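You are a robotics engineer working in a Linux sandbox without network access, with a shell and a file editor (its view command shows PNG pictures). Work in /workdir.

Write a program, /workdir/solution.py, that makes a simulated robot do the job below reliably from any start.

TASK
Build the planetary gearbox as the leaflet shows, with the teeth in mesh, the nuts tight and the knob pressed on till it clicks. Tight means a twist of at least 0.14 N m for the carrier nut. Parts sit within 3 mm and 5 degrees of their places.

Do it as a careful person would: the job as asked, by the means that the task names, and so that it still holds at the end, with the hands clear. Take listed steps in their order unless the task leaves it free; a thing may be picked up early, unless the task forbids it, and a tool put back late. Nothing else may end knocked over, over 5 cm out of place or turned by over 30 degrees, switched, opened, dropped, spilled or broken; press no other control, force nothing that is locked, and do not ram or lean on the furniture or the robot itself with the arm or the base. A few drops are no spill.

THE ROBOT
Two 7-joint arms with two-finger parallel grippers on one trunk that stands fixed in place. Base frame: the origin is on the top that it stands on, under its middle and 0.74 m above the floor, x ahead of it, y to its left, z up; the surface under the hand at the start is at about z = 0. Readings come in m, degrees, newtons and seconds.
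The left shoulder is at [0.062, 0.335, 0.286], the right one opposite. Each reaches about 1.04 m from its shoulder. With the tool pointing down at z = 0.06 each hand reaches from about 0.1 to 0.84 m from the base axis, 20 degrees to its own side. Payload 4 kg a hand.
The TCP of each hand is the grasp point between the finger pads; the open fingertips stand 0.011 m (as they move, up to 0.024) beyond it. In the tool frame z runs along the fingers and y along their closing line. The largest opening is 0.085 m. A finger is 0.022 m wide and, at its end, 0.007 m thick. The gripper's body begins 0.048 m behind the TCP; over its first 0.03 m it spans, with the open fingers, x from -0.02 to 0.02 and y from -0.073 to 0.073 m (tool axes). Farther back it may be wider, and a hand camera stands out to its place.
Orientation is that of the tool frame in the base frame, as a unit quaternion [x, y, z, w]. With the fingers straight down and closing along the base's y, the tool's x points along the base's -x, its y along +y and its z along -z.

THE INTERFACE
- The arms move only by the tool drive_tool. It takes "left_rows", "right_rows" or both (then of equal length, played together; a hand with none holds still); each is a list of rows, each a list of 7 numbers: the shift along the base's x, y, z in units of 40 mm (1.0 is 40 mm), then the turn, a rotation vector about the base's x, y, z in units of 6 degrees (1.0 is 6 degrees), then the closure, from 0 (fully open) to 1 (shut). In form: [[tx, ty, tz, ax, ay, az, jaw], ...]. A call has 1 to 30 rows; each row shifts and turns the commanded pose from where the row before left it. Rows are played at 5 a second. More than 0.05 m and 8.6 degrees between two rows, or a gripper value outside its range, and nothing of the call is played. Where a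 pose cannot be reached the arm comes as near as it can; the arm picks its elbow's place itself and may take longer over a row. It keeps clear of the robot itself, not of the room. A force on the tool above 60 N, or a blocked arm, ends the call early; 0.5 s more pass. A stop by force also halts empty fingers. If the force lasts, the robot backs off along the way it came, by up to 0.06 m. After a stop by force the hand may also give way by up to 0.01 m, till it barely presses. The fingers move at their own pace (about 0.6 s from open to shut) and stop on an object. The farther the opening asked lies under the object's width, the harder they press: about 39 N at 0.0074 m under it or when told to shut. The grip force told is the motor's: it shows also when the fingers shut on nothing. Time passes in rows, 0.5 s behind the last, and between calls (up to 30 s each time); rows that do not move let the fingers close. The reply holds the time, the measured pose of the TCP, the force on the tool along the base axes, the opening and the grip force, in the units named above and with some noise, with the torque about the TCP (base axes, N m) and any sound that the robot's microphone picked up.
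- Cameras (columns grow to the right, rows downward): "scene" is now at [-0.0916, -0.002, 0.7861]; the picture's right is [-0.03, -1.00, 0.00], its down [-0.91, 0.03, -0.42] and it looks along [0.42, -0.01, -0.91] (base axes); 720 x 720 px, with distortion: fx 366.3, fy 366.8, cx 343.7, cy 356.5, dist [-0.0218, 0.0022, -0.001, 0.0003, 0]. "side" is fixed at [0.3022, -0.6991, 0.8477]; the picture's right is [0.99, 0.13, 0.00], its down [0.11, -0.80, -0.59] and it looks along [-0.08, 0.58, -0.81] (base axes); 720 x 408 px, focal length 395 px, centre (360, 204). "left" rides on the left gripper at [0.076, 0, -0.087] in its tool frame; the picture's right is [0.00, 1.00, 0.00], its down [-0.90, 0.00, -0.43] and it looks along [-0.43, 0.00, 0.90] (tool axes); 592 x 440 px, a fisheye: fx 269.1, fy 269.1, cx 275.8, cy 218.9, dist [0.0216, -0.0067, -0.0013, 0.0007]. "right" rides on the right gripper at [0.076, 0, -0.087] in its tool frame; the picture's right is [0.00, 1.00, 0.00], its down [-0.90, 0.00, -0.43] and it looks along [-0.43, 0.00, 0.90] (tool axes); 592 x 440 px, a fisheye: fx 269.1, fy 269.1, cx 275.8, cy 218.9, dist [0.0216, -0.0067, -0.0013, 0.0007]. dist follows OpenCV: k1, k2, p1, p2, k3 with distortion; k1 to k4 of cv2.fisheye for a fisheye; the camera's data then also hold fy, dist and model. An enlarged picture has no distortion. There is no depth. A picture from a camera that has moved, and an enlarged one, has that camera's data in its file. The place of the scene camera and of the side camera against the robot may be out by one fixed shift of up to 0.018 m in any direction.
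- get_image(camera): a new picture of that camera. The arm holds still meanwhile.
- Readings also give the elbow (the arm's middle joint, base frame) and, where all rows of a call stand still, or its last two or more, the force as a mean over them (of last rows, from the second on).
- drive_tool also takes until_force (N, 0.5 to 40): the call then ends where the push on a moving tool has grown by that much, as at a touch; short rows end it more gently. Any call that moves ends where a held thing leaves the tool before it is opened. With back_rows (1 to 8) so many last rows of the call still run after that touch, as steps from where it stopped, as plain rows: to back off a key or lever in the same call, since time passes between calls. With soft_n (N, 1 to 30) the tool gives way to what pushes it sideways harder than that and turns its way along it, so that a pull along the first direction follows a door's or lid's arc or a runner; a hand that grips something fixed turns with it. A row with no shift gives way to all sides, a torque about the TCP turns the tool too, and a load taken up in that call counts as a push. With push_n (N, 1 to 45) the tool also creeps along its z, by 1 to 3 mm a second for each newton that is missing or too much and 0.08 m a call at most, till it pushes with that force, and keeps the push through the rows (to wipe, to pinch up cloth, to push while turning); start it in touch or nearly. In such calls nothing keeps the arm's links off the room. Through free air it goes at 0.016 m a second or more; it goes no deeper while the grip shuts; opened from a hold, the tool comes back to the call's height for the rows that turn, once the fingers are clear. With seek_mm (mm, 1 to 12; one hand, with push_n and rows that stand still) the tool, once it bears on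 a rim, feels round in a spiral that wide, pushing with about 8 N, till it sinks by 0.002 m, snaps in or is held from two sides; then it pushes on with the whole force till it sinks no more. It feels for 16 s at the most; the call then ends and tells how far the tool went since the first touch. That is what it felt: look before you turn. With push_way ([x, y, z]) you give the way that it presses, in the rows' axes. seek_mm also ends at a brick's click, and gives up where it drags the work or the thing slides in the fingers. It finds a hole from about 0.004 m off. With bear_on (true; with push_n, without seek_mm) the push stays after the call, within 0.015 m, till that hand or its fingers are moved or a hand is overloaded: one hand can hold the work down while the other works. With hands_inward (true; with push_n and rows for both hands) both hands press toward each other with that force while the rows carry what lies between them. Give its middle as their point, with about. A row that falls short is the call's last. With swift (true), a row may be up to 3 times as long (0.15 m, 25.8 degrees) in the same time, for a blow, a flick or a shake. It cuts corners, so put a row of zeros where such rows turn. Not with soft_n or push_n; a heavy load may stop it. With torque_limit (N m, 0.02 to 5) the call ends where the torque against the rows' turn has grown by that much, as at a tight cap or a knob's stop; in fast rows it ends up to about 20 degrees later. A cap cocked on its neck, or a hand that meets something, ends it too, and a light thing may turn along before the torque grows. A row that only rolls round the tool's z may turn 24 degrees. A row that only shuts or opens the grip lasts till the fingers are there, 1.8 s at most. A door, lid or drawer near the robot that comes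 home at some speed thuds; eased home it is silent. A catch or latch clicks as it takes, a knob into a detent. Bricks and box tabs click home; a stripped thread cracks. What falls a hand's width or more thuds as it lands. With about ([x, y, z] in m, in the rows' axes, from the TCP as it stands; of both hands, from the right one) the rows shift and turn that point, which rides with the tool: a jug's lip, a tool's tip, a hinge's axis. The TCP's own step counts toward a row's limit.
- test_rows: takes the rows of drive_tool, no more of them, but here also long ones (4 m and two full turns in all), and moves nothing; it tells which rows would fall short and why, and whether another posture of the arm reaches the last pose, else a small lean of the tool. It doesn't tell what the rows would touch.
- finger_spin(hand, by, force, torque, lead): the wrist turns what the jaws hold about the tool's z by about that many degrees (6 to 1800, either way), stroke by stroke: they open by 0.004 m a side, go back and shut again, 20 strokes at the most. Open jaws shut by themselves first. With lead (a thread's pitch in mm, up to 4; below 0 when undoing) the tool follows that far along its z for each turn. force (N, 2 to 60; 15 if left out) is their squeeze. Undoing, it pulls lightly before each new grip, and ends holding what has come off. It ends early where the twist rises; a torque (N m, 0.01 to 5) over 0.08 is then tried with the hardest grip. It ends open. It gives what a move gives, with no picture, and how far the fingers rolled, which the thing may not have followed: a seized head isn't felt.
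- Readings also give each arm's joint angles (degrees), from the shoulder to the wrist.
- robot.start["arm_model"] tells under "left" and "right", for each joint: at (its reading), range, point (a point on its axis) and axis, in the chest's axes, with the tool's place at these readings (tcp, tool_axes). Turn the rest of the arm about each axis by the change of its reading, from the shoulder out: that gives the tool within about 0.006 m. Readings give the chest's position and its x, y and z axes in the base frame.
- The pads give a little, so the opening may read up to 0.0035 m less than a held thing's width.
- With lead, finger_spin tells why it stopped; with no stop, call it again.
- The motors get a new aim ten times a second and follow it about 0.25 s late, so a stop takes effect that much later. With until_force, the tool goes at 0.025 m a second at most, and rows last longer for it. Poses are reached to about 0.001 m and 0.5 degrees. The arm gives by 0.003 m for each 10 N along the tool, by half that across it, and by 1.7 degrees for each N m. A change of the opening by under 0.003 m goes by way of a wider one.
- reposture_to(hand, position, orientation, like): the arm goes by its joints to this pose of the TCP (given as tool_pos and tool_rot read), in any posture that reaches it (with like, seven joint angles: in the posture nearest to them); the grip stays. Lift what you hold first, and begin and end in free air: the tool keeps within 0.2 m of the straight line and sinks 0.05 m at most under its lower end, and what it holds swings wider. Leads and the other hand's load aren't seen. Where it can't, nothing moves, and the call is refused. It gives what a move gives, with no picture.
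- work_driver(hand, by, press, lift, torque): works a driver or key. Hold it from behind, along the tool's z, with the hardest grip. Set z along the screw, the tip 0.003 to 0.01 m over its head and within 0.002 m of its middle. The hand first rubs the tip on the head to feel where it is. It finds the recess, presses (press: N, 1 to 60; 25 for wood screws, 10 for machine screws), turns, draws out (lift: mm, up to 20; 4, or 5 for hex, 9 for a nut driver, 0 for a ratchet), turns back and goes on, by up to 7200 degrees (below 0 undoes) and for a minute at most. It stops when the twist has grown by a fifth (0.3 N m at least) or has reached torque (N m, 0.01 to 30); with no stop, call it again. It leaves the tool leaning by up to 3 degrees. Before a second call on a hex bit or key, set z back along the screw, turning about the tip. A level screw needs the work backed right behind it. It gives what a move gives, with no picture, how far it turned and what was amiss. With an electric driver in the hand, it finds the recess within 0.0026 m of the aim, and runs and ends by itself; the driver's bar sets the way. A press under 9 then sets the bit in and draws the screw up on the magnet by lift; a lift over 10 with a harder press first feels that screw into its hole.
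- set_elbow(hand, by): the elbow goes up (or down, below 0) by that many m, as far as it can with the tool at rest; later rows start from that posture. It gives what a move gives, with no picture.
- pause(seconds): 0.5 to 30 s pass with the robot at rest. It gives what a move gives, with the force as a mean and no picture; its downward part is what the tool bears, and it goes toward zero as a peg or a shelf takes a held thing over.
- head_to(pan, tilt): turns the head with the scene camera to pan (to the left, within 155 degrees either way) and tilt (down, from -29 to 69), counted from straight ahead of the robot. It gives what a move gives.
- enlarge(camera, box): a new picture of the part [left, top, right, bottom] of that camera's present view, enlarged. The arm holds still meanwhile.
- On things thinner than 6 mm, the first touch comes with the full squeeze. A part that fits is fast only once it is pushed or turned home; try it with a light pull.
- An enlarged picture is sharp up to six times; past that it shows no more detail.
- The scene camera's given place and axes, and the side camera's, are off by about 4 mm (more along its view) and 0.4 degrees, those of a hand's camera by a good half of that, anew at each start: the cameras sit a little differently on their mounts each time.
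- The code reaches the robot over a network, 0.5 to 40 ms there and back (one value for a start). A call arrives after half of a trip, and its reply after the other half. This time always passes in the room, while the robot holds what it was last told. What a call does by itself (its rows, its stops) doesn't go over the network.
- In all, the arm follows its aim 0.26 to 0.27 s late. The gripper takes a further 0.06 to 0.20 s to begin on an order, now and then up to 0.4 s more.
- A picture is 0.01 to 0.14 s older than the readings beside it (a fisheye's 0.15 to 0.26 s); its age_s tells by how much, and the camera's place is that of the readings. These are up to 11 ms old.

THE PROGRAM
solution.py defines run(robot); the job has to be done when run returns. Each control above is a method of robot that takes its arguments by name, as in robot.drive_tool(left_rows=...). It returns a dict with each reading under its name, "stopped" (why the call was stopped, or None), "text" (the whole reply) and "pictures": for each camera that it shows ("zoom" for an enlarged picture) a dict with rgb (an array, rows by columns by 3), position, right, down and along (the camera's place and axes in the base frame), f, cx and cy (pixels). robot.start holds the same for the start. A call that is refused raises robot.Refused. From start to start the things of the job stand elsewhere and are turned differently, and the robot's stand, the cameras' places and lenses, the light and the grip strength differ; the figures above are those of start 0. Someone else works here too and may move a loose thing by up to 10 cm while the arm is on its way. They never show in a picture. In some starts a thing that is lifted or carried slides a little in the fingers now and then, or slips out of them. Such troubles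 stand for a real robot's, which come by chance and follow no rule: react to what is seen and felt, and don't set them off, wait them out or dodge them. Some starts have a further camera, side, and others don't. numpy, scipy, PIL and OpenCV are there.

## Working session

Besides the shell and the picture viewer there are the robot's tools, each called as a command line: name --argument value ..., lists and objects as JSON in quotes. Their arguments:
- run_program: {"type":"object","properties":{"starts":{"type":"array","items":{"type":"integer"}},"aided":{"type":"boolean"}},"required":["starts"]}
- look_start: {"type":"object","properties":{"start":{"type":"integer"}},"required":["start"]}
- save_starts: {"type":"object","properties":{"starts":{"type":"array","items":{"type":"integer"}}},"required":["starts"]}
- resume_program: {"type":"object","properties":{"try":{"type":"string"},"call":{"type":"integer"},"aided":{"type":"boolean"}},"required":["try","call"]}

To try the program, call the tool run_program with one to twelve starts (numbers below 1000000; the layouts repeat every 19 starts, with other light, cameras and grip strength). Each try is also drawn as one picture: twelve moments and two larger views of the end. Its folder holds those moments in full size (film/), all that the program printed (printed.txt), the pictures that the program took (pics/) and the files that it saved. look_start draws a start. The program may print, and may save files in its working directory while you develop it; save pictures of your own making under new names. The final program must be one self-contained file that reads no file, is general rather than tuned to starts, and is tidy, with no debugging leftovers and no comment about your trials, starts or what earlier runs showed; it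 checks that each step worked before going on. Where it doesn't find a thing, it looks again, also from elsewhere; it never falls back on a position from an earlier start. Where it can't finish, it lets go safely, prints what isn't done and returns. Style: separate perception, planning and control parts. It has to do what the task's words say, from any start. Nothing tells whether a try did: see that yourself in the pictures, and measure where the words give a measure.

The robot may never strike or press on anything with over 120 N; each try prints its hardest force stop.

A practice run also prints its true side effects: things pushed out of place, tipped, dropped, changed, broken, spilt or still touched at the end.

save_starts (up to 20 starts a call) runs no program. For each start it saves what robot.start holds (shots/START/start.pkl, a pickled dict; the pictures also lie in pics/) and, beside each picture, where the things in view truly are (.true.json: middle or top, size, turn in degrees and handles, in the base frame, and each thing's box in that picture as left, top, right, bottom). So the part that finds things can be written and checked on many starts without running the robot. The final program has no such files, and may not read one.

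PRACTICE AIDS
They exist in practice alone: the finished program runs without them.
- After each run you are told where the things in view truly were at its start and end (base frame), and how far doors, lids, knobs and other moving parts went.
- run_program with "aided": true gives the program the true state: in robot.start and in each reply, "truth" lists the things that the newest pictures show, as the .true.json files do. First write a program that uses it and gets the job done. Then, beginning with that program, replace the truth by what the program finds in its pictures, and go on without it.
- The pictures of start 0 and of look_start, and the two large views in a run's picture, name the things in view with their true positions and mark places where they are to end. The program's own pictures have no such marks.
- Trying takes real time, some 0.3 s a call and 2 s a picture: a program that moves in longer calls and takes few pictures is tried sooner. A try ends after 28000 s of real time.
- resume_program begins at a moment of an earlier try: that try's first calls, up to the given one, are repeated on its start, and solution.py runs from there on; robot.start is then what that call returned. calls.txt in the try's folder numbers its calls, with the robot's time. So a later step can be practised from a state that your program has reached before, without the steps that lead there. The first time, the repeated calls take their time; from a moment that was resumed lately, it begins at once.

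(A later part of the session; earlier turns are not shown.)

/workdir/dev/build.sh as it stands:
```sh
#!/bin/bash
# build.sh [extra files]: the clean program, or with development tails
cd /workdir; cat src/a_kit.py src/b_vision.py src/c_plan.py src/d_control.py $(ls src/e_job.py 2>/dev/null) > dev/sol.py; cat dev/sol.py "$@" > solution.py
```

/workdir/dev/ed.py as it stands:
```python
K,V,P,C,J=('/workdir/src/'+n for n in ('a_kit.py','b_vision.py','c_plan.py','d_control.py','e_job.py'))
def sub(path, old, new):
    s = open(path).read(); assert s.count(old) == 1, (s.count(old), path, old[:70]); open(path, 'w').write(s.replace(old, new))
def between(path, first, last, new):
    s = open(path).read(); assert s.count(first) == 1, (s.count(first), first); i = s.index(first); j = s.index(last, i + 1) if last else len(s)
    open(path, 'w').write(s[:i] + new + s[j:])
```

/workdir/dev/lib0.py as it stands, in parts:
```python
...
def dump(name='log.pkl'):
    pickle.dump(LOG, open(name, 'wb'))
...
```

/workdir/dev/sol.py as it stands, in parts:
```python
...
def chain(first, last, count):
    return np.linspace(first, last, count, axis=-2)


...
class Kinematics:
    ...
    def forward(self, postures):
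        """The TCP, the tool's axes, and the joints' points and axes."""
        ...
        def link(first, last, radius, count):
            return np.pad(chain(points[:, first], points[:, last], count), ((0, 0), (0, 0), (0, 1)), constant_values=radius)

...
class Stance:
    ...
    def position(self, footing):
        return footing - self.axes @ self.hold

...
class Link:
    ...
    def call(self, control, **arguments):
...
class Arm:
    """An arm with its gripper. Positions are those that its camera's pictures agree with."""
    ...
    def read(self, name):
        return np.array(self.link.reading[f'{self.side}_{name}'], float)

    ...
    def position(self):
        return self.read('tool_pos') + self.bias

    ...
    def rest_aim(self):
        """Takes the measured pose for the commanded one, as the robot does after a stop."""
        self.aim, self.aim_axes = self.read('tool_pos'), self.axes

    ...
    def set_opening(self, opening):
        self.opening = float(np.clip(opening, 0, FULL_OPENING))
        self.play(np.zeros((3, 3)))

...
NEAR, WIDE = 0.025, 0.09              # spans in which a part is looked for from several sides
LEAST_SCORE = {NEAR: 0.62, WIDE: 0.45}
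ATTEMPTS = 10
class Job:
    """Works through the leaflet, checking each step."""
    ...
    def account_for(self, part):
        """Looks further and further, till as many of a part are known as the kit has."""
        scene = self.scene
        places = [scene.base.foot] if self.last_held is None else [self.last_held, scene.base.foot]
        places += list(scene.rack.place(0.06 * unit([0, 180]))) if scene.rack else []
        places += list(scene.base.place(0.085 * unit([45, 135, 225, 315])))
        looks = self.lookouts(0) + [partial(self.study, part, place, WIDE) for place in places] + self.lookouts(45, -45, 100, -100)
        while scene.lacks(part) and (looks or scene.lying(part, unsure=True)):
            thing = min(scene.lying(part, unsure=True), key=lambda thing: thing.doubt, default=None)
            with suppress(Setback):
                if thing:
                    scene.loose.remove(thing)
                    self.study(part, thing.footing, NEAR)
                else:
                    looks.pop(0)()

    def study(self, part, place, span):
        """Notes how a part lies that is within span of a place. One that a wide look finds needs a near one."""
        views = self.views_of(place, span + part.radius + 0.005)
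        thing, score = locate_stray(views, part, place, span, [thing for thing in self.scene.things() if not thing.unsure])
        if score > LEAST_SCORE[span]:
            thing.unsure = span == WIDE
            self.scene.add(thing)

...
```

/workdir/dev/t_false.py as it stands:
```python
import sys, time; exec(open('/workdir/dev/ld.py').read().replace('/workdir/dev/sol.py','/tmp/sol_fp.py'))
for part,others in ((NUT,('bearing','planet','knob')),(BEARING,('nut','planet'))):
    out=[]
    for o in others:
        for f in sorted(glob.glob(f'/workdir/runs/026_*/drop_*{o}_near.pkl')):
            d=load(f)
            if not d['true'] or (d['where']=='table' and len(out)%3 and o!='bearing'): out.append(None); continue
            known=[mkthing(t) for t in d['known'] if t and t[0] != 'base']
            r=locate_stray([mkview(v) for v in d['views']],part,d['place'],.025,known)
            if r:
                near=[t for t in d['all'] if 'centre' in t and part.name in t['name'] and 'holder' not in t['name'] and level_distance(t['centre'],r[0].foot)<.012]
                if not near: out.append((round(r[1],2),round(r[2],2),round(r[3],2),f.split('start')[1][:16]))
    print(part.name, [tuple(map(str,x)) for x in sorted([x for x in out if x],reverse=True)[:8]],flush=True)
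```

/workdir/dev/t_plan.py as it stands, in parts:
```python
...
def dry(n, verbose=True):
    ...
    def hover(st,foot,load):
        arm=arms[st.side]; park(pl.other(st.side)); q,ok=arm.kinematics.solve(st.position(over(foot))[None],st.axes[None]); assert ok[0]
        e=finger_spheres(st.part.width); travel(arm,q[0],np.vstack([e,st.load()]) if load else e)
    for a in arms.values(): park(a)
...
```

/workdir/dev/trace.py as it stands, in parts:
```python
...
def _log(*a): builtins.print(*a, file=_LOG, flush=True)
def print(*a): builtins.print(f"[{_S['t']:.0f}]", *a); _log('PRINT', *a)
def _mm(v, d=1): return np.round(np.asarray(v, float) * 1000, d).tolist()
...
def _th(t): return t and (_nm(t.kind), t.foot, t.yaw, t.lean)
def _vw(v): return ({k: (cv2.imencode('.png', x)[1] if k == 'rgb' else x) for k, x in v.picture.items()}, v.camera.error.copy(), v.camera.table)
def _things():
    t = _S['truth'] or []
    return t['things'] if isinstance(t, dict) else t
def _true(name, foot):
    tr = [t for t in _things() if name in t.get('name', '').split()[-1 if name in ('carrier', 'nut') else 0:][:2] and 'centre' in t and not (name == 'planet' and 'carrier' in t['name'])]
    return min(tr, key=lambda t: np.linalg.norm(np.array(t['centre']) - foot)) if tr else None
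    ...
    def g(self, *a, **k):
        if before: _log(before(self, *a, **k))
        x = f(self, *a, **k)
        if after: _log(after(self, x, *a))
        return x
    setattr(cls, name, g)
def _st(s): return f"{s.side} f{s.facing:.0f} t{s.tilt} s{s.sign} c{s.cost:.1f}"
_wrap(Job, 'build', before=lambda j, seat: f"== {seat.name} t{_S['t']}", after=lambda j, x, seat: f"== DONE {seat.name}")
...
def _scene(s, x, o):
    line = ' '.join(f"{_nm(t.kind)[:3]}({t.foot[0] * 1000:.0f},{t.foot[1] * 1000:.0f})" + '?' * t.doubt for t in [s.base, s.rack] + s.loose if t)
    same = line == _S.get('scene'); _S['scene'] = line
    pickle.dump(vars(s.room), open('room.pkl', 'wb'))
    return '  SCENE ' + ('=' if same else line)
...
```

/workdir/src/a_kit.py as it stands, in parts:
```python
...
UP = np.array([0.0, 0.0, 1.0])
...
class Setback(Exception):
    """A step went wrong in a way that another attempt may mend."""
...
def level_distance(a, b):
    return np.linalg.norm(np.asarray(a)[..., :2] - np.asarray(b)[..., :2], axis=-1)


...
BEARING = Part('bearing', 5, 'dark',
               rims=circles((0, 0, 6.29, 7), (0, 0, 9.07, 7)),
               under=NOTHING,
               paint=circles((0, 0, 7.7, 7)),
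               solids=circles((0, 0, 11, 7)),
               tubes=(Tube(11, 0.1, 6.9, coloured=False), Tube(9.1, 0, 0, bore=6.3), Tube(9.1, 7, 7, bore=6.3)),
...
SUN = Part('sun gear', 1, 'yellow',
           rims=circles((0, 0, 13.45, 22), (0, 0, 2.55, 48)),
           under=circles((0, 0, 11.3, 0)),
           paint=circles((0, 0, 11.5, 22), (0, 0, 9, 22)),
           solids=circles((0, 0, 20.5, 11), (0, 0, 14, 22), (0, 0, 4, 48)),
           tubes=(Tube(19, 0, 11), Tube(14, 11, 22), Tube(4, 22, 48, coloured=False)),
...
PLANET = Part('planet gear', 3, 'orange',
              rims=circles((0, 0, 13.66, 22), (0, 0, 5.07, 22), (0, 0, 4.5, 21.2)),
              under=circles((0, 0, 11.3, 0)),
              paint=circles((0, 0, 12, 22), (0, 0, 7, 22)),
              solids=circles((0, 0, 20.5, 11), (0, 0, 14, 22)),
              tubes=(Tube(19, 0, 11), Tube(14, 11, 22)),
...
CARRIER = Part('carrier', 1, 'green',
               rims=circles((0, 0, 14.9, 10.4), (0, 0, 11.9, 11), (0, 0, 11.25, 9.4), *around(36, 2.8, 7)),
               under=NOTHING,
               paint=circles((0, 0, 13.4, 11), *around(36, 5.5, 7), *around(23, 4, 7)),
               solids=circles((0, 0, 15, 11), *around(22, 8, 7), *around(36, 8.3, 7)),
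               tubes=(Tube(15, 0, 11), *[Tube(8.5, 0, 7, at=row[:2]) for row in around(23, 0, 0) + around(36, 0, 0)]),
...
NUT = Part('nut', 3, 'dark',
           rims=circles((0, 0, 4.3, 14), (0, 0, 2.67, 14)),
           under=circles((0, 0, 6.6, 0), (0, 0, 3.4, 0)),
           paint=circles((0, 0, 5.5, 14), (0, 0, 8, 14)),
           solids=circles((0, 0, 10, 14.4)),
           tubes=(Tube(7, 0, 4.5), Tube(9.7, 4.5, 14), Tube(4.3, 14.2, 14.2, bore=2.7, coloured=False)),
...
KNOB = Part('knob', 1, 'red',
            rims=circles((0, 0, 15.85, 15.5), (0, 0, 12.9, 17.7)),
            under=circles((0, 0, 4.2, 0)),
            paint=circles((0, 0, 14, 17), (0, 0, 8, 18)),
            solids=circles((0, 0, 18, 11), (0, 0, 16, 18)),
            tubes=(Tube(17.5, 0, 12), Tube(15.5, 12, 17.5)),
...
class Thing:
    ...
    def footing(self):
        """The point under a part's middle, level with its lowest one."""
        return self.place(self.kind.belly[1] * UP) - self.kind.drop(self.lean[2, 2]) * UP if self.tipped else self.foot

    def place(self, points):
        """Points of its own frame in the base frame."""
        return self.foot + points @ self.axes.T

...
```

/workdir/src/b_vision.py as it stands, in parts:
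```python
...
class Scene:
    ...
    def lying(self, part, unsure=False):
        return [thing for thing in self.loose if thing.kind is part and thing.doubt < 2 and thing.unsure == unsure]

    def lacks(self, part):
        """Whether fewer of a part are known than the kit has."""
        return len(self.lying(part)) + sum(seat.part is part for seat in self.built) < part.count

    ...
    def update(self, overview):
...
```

```bash
cd /workdir && pkill -f dev/t_false.py; cat > /tmp/e2.py <<'EOF'
exec(open('/workdir/dev/ed.py').read())
between(J, "        while scene.lacks(part) and (looks or", "    def study(self", '''        for _ in range(3 * len(looks)):
            thing = min(scene.lying(part, unsure=True), key=lambda thing: thing.doubt, default=None)
            if not scene.lacks(part) or not (thing or looks):
                return
            with suppress(Setback):
                if thing:
                    scene.loose.remove(thing)
                    self.study(part, thing.footing, NEAR)
                else:
                    looks.pop(0)()

''')
sub(J, "{NEAR: 0.62, WIDE: 0.45}", "{NEAR: 0.65, WIDE: 0.45}")
sub('/workdir/dev/trace.py', '''def _st(s): return f"{s.side} f{s.facing:.0f} t{s.tilt} s{s.sign} c{s.cost:.1f}"''',
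 '''def _st(s): return f"{s.side} f{s.facing:.0f} t{s.tilt:.0f} s{s.sign} c{s.cost:.1f}" + (f" lean{s.lean:.0f}" if s.rough else '') + (' tight' if s.play < .01 else '')''')
sub('/workdir/dev/trace.py', "+ '?' * t.doubt for", "+ '?' * t.doubt + '~' * t.unsure for")
open('/workdir/dev/trace.py', 'a').write('''
_stray0 = locate_stray
def locate_stray(views, part, place, span, known):
    t = time.process_time(); x, score = _stray0(views, part, place, span, known); name = part.name.split()[0]
    mid = x and x.place(part.belly[1] * UP); tr = _true(name, mid if x else place)
    _log(f"  STRAY {name} span {span} at {_mm(place[:2], 0)} score {score:.2f}", x and (_mm(mid, 0), 'tilt', round(float(np.degrees(np.arccos(min(x.lean[2, 2], 1))))), 'footz', _mm(x.footing[2])),
         'TRUE', tr and (_mm(tr['centre'], 0), tr['tilt'], _mm(tr['foot_top_z'][0])), f'cpu {time.process_time() - t:.0f}')
    pickle.dump(dict(views=[_vw(v) for v in views], part=part.name, where='', place=place, span=span, true=tr, known=[_th(k) for k in known], all=_things(), found=_th(x), score=score), open(f"stray_{_S['n']:04d}_{name}.pkl", 'wb'))
    return x, score
''')
EOF
python /tmp/e2.py; cat > dev/inject.py <<'EOF'

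# ---- injected drops
_INJ = dict(p=0.35, most=6, parts=None, due=None, count=0, job=None, busy=False)
_irng = np.random.default_rng(int(time.time() * 1e6) % 2**32 + os.getpid())
_take0 = Job.take
def _take(self, arm, thing, grasp):
    _INJ['job'] = self; _INJ['due'] = None
    if _INJ['count'] < _INJ['most'] and not grasp.rough and _irng.random() < _INJ['p'] and (not _INJ['parts'] or grasp.part in _INJ['parts']):
        _INJ['due'] = str(_irng.choice(['lift', 'travel', 'late', 'seat'], p=_INJ.get('w', [.15, .35, .35, .15])))
    return _take0(self, arm, thing, grasp)
Job.take = _take
def _drop(arm):
    job = _INJ['job']; g = job.grasp; kind, _INJ['due'] = _INJ['due'], None; _INJ['count'] += 1
    before = arm.opening; arm.set_opening(g.width + .005); arm.link.call('pause', seconds=1); arm.set_opening(before)
    arm.link.call('get_image', camera=arm.side); tr = _true(g.part.name.split()[0], arm.position * [1, 1, 0])
    print('INJECT', kind, g.part.name, 'base', _mm((arm.position - job.scene.base.foot)[:2], 0), 'now', tr and (_mm(np.array(tr['centre']) - job.scene.base.foot, 0), tr['tilt']))
    arm.rest_aim(); raise Setback('injected')
def _due(arm, *kinds):
    job = _INJ['job']; return _INJ['due'] in kinds and job.grasp and job.grasp.side == arm.side
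_posture0 = Arm.take_posture
def _posture(self, posture):
    if _due(self, 'travel'):
        _posture0(self, self.posture + (posture - self.posture) * _irng.uniform(.1, 1)); _drop(self)
    if _due(self, 'late'):
        qs = chain(self.posture, posture, 40); d = level_distance(self.kinematics.forward(qs)[0], _INJ['job'].scene.base.foot)
        if (d < .09).any(): _posture0(self, qs[_irng.choice(np.flatnonzero(d < .09))]); _drop(self)
    return _posture0(self, posture)
Arm.take_posture = _posture
_rise0 = Arm.rise
def _rise(self, height, pace=0.015):
    if _due(self, 'lift') and pace > .01:
        _rise0(self, self.position[2] + (height - self.position[2]) * _irng.uniform(.1, 1)); _drop(self)
    return _rise0(self, height, pace)
Arm.rise = _rise
_insert0 = Job.insert
def _insert(self, arm, seat, hold):
    if _due(arm, 'seat'): _drop(arm)
    return _insert0(self, arm, seat, hold)
Job.insert = _insert
EOF
cat > /tmp/tail.py <<'EOF'
LEAFLET = LEAFLET[:3]
_INJ.update(p=.7, most=3)
EOF
dev/build.sh dev/trace.py dev/inject.py /tmp/tail.py && python -c "import solution" && rm -f log.txt; sed -i 's/e=finger_spheres(st.part.width)/e=finger_spheres(st.width)/; s/over(foot))\[None\]/over(foot,HOVER))[None]/' dev/t_plan.py; cd dev && timeout 500 python t_plan.py 0 4 5 6 9 2>&1 | cut -c1-420
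```

```text
0 | rin r1 v1 | bea l1 v1 | bea l1 | bea l1 | bea l1 | sun l1 | pla r1 v1 | pla r1 | pla r4 t-30 @0.10,0.02 ->0.34,0.14 | pla r1 | car r1 v1 | nut r1 | nut r1 | nut r1 | bea l1 v1 | kno r2 travel 157s cpu 8s
4 | rin r1 | bea l1 v1 | bea l1 | bea l1 | bea l1 t5 @0.28,-0.36 ->0.43,-0.13 | bea l1 | sun l1 | pla l1 | pla l1 | pla l2 t-40 @0.18,0.31 ->0.37,0.14 | pla l1 | car l1 | nut r2 v1 | nut r1 t-15 @0.27,-0.48 ->0.31,0.08 | nut r1 | nut l7 t55 @0.13,-0.32 v1 v1 ->0.43,0.05 | nut l1 | bea r1 t-15 @0.28,-0.40 v1 ->0.31,0.08 | bea r1 | kno r1 travel 191s cpu 12s
5 | rin r1 v1 | bea r1 | bea r1 | bea r1 | bea r1 | sun r1 | pla l1 v1 | pla l1 | pla l2 t-40 @0.08,0.44 v1 ->0.49,-0.10 | pla l1 | car l1 | nut l1 | nut l1 | nut l1 | bea l1 | kno l1 travel 132s cpu 8s
6 | rin r1 v1 | bea r1 | bea r2 | bea r3 | bea l3 | sun l1 | pla l1 | pla l1 | pla l1 | car l1 | nut l2 | nut r1 v1 | nut l5 t-15 @-0.10,0.07 v2 v2 ->0.25,-0.04 | nut l1 | bea l6 | kno l1 v1 v1 travel 160s cpu 6s
9 | rin r1 v1 | bea l1 v1 | bea l1 | bea l1 | bea l2 | sun l1 | pla l2 | pla l2 t-40 @0.09,0.21 ->0.31,0.02 | pla l1 | pla l2 t-40 @0.16,0.37 v1 ->0.31,-0.04 | pla l1 | car r2 v1 | nut r1 | nut l1 v1 | nut l1 | bea l3 | kno l1 travel 161s cpu 8s
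```

run_program --starts '[110,111]' --aided true

```text
start 110: the program ran to its end; ended at 606 s after 326 calls; force stops 0; side effects: none; picture: runs/027_start110/film.png
truly, at the start (base frame, m): gearbox base middle [0.297, 0.216, 0.03], turned -88.0 degrees; ring gear middle [0.237, 0.396, 0.008], turned 174.0 degrees; ball bearing middle [0.311, 0.074, 0.016], turned -75.0 degrees; ball bearing middle [0.322, 0.032, 0.016], turned -75.0 degrees; ball bearing middle [0.334, -0.011, 0.016], turned -75.0 degrees; ball bearing middle [0.345, -0.053, 0.016], turned -75.0 degrees; ball bearing middle [0.356, -0.096, 0.016], turned -75.0 degrees; sun gear middle [0.451, 0.326, 0.024], turned -98.0 degrees; planet gear middle [0.322, 0.522, 0.011], turned 42.0 degrees; planet gear middle [0.496, 0.529, 0.011], turned -126.0 degrees; planet gear middle [0.435, 0.254, 0.011], turned 41.0 degrees; planet carrier middle [0.159, 0.023, 0.006], turned -29.0 degrees; carrier nut middle [0.442, -0.178, 0.007], turned 16.0 degrees; carrier nut middle [0.39, -0.183, 0.007], turned 106.0 degrees; carrier nut middle [0.31, -0.174, 0.007], turned -17.0 degrees; drive knob middle [0.447, 0.067, 0.009], turned -176.0 degrees
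truly, at the end (base frame, m): gearbox base middle [0.297, 0.216, 0.03], turned -88.0 degrees; ring gear middle [0.296, 0.216, 0.022], turned 158.0 degrees; ball bearing middle [0.297, 0.216, 0.019], turned -71.0 degrees; ball bearing middle [0.333, 0.217, 0.019], turned -138.0 degrees; ball bearing middle [0.334, -0.011, 0.016], turned -75.0 degrees; ball bearing middle [0.345, -0.054, 0.016], turned -75.0 degrees; ball bearing middle [0.356, -0.096, 0.016], turned -75.0 degrees; sun gear middle [0.451, 0.326, 0.024], turned -98.0 degrees; planet gear middle [0.322, 0.522, 0.011], turned 42.0 degrees; planet gear middle [0.496, 0.529, 0.011], turned -126.0 degrees; planet gear middle [0.435, 0.254, 0.011], turned 41.0 degrees; planet carrier middle [0.159, 0.023, 0.006], turned -29.0 degrees; carrier nut middle [0.442, -0.178, 0.007], turned 16.0 degrees; carrier nut middle [0.39, -0.183, 0.007], turned 106.0 degrees; carrier nut middle [0.31, -0.174, 0.007], turned -17.0 degrees; drive knob middle [0.447, 0.067, 0.009], turned -176.0 degrees
[80] INJECT late ring gear base [32.0, -49.0] now ([1.0, -3.0, 24.0], 2)
[81] Trying again: the ring gear slipped out of the fingers
[254] INJECT late ring gear base [32.0, -83.0] now ([17.0, -42.0, 25.0], 4)
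[255] Trying again: the ring gear slipped out of the fingers
[387] INJECT travel ring gear base [51.0, -164.0] now ([6.0, -202.0, 19.0], 10)
[389] Trying again: the ring gear slipped out of the fingers
wall 693 cpu 70 MB 285

start 111: the program ran to its end; ended at 518 s after 280 calls; force stops 0; side effects: none; picture: runs/027_start111/film.png
truly, at the start (base frame, m): gearbox base middle [0.179, -0.004, 0.03], turned -86.0 degrees; ring gear middle [0.052, 0.163, 0.008], turned 179.0 degrees; ball bearing middle [0.195, -0.142, 0.016], turned -90.0 degrees; ball bearing middle [0.195, -0.186, 0.016], turned -90.0 degrees; ball bearing middle [0.196, -0.23, 0.016], turned -90.0 degrees; ball bearing middle [0.196, -0.274, 0.016], turned -90.0 degrees; ball bearing middle [0.196, -0.318, 0.016], turned -90.0 degrees; sun gear middle [0.206, 0.154, 0.024], turned 75.0 degrees; planet gear middle [0.195, 0.28, 0.011], turned -169.0 degrees; planet gear middle [0.274, 0.225, 0.011], turned -167.0 degrees; planet gear middle [0.266, 0.308, 0.011], turned -118.0 degrees; planet carrier middle [0.326, -0.091, 0.006], turned -98.0 degrees; carrier nut middle [0.276, -0.283, 0.007], turned -46.0 degrees; carrier nut middle [0.274, -0.163, 0.007], turned -63.0 degrees; carrier nut middle [0.181, -0.396, 0.007], turned 18.0 degrees; drive knob middle [0.12, -0.174, 0.009], turned 26.0 degrees
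truly, at the end (base frame, m): gearbox base middle [0.179, -0.004, 0.03], turned -86.0 degrees; ring gear middle [0.18, -0.003, 0.022], turned 119.0 degrees; ball bearing middle [0.215, -0.002, 0.019], turned -11.0 degrees; ball bearing middle [0.18, -0.004, 0.019], turned -71.0 degrees; ball bearing middle [0.194, -0.233, 0.016], turned -90.0 degrees; ball bearing middle [0.195, -0.276, 0.016], turned -90.0 degrees; ball bearing middle [0.195, -0.32, 0.016], turned -90.0 degrees; sun gear middle [0.206, 0.154, 0.024], turned 75.0 degrees; planet gear middle [0.195, 0.28, 0.011], turned -169.0 degrees; planet gear middle [0.274, 0.225, 0.011], turned -167.0 degrees; planet gear middle [0.266, 0.308, 0.011], turned -118.0 degrees; planet carrier middle [0.326, -0.091, 0.006], turned -98.0 degrees; carrier nut middle [0.309, -0.247, 0.01], turned -131.0 degrees; carrier nut middle [0.263, -0.162, 0.007], turned -24.0 degrees; carrier nut middle [0.181, -0.396, 0.007], turned 18.0 degrees; drive knob middle [0.12, -0.174, 0.009], turned 26.0 degrees
[74] INJECT travel ring gear base [15.0, 24.0] now ([-28.0, 62.0, 24.0], 5)
[76] Trying again: the ring gear slipped out of the fingers
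[214] INJECT travel ring gear base [184.0, -304.0] now ([131.0, -265.0, 8.0], 0)
[215] Trying again: the ring gear slipped out of the fingers
[296] INJECT travel ring gear base [111.0, -180.0] now ([57.0, -161.0, 19.0], 10)
[298] Trying again: the ring gear slipped out of the fingers
wall 580 cpu 50 MB 285
```

```bash
cd /workdir; for s in 110 111; do grep -E "PRINT|STRAY|^==|hover|TOUCH" runs/027_start$s/log.txt | cut -c1-190 | grep -v "hover nut" | head -50; echo; done
```

```text
== ring gear in the rim t26.0
 hover ring gear right f390 t0 s1 c1.3 at [239.0, 397.0, 0.0]
 hover ring gear right f392 t0 s1 c1.1 at [298.0, 217.0, 14.0]
PRINT INJECT late ring gear base [32.0, -49.0] now ([1.0, -3.0, 24.0], 2)
PRINT Trying again: the ring gear slipped out of the fingers
== ring gear in the rim t81.0
  STRAY ring span 0.09 at [330.0, 167.0] score 1.03 ([300.0, 214.0, 24.0], 'tilt', 0, 'footz', 16.7) TRUE ([299.0, 214.0, 24.0], 2, 13.0) cpu 4
  STRAY ring span 0.025 at [300.0, 214.0] score 1.06 ([300.0, 215.0, 25.0], 'tilt', 3, 'footz', 13.5) TRUE ([299.0, 214.0, 24.0], 2, 13.0) cpu 1
 hover ring gear left f394 t0 s1 c2.6 lean1 at [300.0, 215.0, 14.0]
 hover ring gear left f280 t-1 s1 c1.0 lean0 at [220.0, -130.0, 0.0]
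  STRAY ring span 0.025 at [220.0, -130.0] score 1.10 ([220.0, -131.0, 8.0], 'tilt', 0, 'footz', 0.0) TRUE ([220.0, -131.0, 8.0], 0, 0.0) cpu 1
 hover ring gear left f285 t0 s1 c1.0 at [220.0, -131.0, 0.0]
 hover ring gear left f392 t0 s1 c1.6 at [297.0, 216.0, 14.0]
PRINT INJECT late ring gear base [32.0, -83.0] now ([17.0, -42.0, 25.0], 4)
PRINT Trying again: the ring gear slipped out of the fingers
== ring gear in the rim t255.3
  STRAY ring span 0.09 at [330.0, 134.0] score 1.05 ([314.0, 173.0, 26.0], 'tilt', 5, 'footz', 12.8) TRUE ([314.0, 174.0, 25.0], 4, 11.0) cpu 5
  STRAY ring span 0.025 at [314.0, 173.0] score 1.06 ([314.0, 174.0, 25.0], 'tilt', 5, 'footz', 12.1) TRUE ([314.0, 174.0, 25.0], 4, 11.0) cpu 1
 hover ring gear left f365 t-5 s1 c2.7 lean-1 at [314.0, 174.0, 12.0]
 hover ring gear left f280 t-4 s1 c1.1 lean0 at [220.0, -130.0, 0.0]
  STRAY ring span 0.025 at [220.0, -130.0] score 1.11 ([218.0, -125.0, 8.0], 'tilt', 0, 'footz', 0.0) TRUE ([219.0, -124.0, 8.0], 0, 0.0) cpu 1
 hover ring gear left f-60 t0 s-1 c1.0 at [218.0, -125.0, 0.0]
 hover ring gear left f-28 t0 s-1 c1.9 at [297.0, 216.0, 14.0]
PRINT INJECT travel ring gear base [51.0, -164.0] now ([6.0, -202.0, 19.0], 10)
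PRINT Trying again: the ring gear slipped out of the fingers
== ring gear in the rim t388.6
  STRAY ring span 0.025 at [303.0, 9.0] score 1.11 ([302.0, 14.0, 18.0], 'tilt', 10, 'footz', -0.2) TRUE ([303.0, 14.0, 19.0], 10, -5.0) cpu 1
 hover ring gear right f48 t0 s-1 c1.4 lean10 at [302.0, 14.0, -0.0]
 hover ring gear right f100 t-10 s-1 c1.7 lean0 at [580.0, -130.0, 0.0]
  STRAY ring span 0.025 at [580.0, -130.0] score 1.10 ([580.0, -130.0, 8.0], 'tilt', 0, 'footz', 0.0) TRUE ([579.0, -130.0, 8.0], 0, 0.0) cpu 1
 hover ring gear right f75 t0 s-1 c1.3 at [580.0, -130.0, 0.0]
 hover ring gear right f92 t0 s-1 c1.1 at [297.0, 216.0, 14.0]
 hover ring gear right f92 t0 s-1 c1.1 at [298.0, 216.0, 14.0]
== DONE ring gear in the rim
== bearing on the stub t511.9
 hover bearing right f420 t0 s1 c1.0 at [314.0, 75.0, 12.0]
 hover bearing right f422 t0 s1 c1.0 at [298.0, 216.0, 16.0]
 hover bearing right f422 t0 s1 c1.0 at [298.0, 216.0, 16.0]
  TOUCH bearing on the stub -0.4
== DONE bearing on the stub
== bearing on pin 1 t551.0
 hover bearing right f420 t0 s1 c1.0 at [326.0, 33.0, 12.0]
 hover bearing right f2 t0 s-1 c1.4 at [333.0, 217.0, 28.0]
 hover bearing right f2 t0 s-1 c1.4 at [333.0, 217.0, 28.0]
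  TOUCH bearing on pin 1 0.3
== DONE bearing on pin 1

== ring gear in the rim t24.1
 hover ring gear right f435 t0 s1 c1.0 at [52.0, 162.0, 0.0]
 hover ring gear right f394 t0 s1 c1.4 at [180.0, -5.0, 14.0]
PRINT INJECT travel ring gear base [15.0, 24.0] now ([-28.0, 62.0, 24.0], 5)
PRINT Trying again: the ring gear slipped out of the fingers
== ring gear in the rim t75.9
  STRAY ring span 0.09 at [195.0, 19.0] score 1.05 ([152.0, 57.0, 23.0], 'tilt', 5, 'footz', 9.9) TRUE ([152.0, 57.0, 24.0], 5, 8.0) cpu 5
  STRAY ring span 0.025 at [152.0, 57.0] score 1.07 ([152.0, 57.0, 24.0], 'tilt', 6, 'footz', 10.2) TRUE ([152.0, 57.0, 24.0], 5, 8.0) cpu 1
 hover ring gear right f22 t0 s-1 c1.9 lean0 at [152.0, 57.0, 10.0]
 hover ring gear right f300 t0 s-1 c1.4 lean0 at [400.0, -340.0, 0.0]
  STRAY ring span 0.025 at [400.0, -340.0] score 1.09 ([399.0, -340.0, 8.0], 'tilt', 0, 'footz', 0.0) TRUE ([399.0, -339.0, 8.0], 0, 0.0) cpu 1
 hover ring gear right f375 t0 s1 c1.2 at [399.0, -340.0, 0.0]
 hover ring gear right f154 t0 s1 c1.5 at [180.0, -5.0, 14.0]
PRINT INJECT travel ring gear base [184.0, -304.0] now ([131.0, -265.0, 8.0], 0)
PRINT Trying again: the ring gear slipped out of the fingers
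== ring gear in the rim t215.4
  STRAY ring span 0.025 at [309.0, -275.0] score 1.10 ([311.0, -271.0, 8.0], 'tilt', 0, 'footz', 0.0) TRUE ([311.0, -270.0, 8.0], 0, 0.0) cpu 1
 hover ring gear left f-90 t0 s-1 c1.1 at [311.0, -271.0, 0.0]
 hover ring gear left f214 t0 s-1 c1.5 at [180.0, -4.0, 14.0]
PRINT INJECT travel ring gear base [111.0, -180.0] now ([57.0, -161.0, 19.0], 10)
PRINT Trying again: the ring gear slipped out of the fingers
== ring gear in the rim t297.6
  STRAY ring span 0.025 at [240.0, -171.0] score 1.10 ([238.0, -165.0, 19.0], 'tilt', 10, 'footz', 0.5) TRUE ([237.0, -165.0, 19.0], 10, -5.0) cpu 1
 hover ring gear left f356 t-5 s1 c1.7 lean-10 at [238.0, -165.0, 0.0]
 hover ring gear left f280 t5 s1 c1.2 lean0 at [400.0, -340.0, 0.0]
  STRAY ring span 0.025 at [400.0, -340.0] score 1.10 ([398.0, -335.0, 8.0], 'tilt', 0, 'footz', 0.0) TRUE ([398.0, -334.0, 8.0], 0, 0.0) cpu 1
 hover ring gear left f255 t0 s1 c1.3 at [398.0, -335.0, 0.0]
 hover ring gear left f394 t0 s1 c1.6 at [180.0, -4.0, 14.0]
 hover ring gear left f394 t0 s1 c1.6 at [180.0, -4.0, 14.0]
== DONE ring gear in the rim
== bearing on the stub t419.6
 hover bearing left f285 t0 s1 c1.0 at [195.0, -189.0, 12.0]
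 hover bearing left f304 t0 s1 c1.1 at [180.0, -4.0, 16.0]
 hover bearing left f304 t0 s1 c1.1 at [179.0, -4.0, 16.0]
  TOUCH bearing on the stub 0.1
== DONE bearing on the stub
== bearing on pin 1 t462.7
 hover bearing left f285 t0 s1 c1.0 at [195.0, -145.0, 12.0]
 hover bearing left f4 t0 s-1 c1.4 at [215.0, -2.0, 28.0]
 hover bearing left f4 t0 s-1 c1.4 at [215.0, -1.0, 28.0]
  TOUCH bearing on pin 1 -0.1
== DONE bearing on pin 1
```

```bash
cd /workdir && cat > /tmp/tail.py <<'EOF'
_INJ.update(p=.25, most=4, parts=[BEARING, SUN, PLANET, CARRIER, NUT, KNOB])
EOF
dev/build.sh dev/trace.py dev/inject.py /tmp/tail.py && python -c "import solution" && rm -f log.txt
```

```text
(no output)
```

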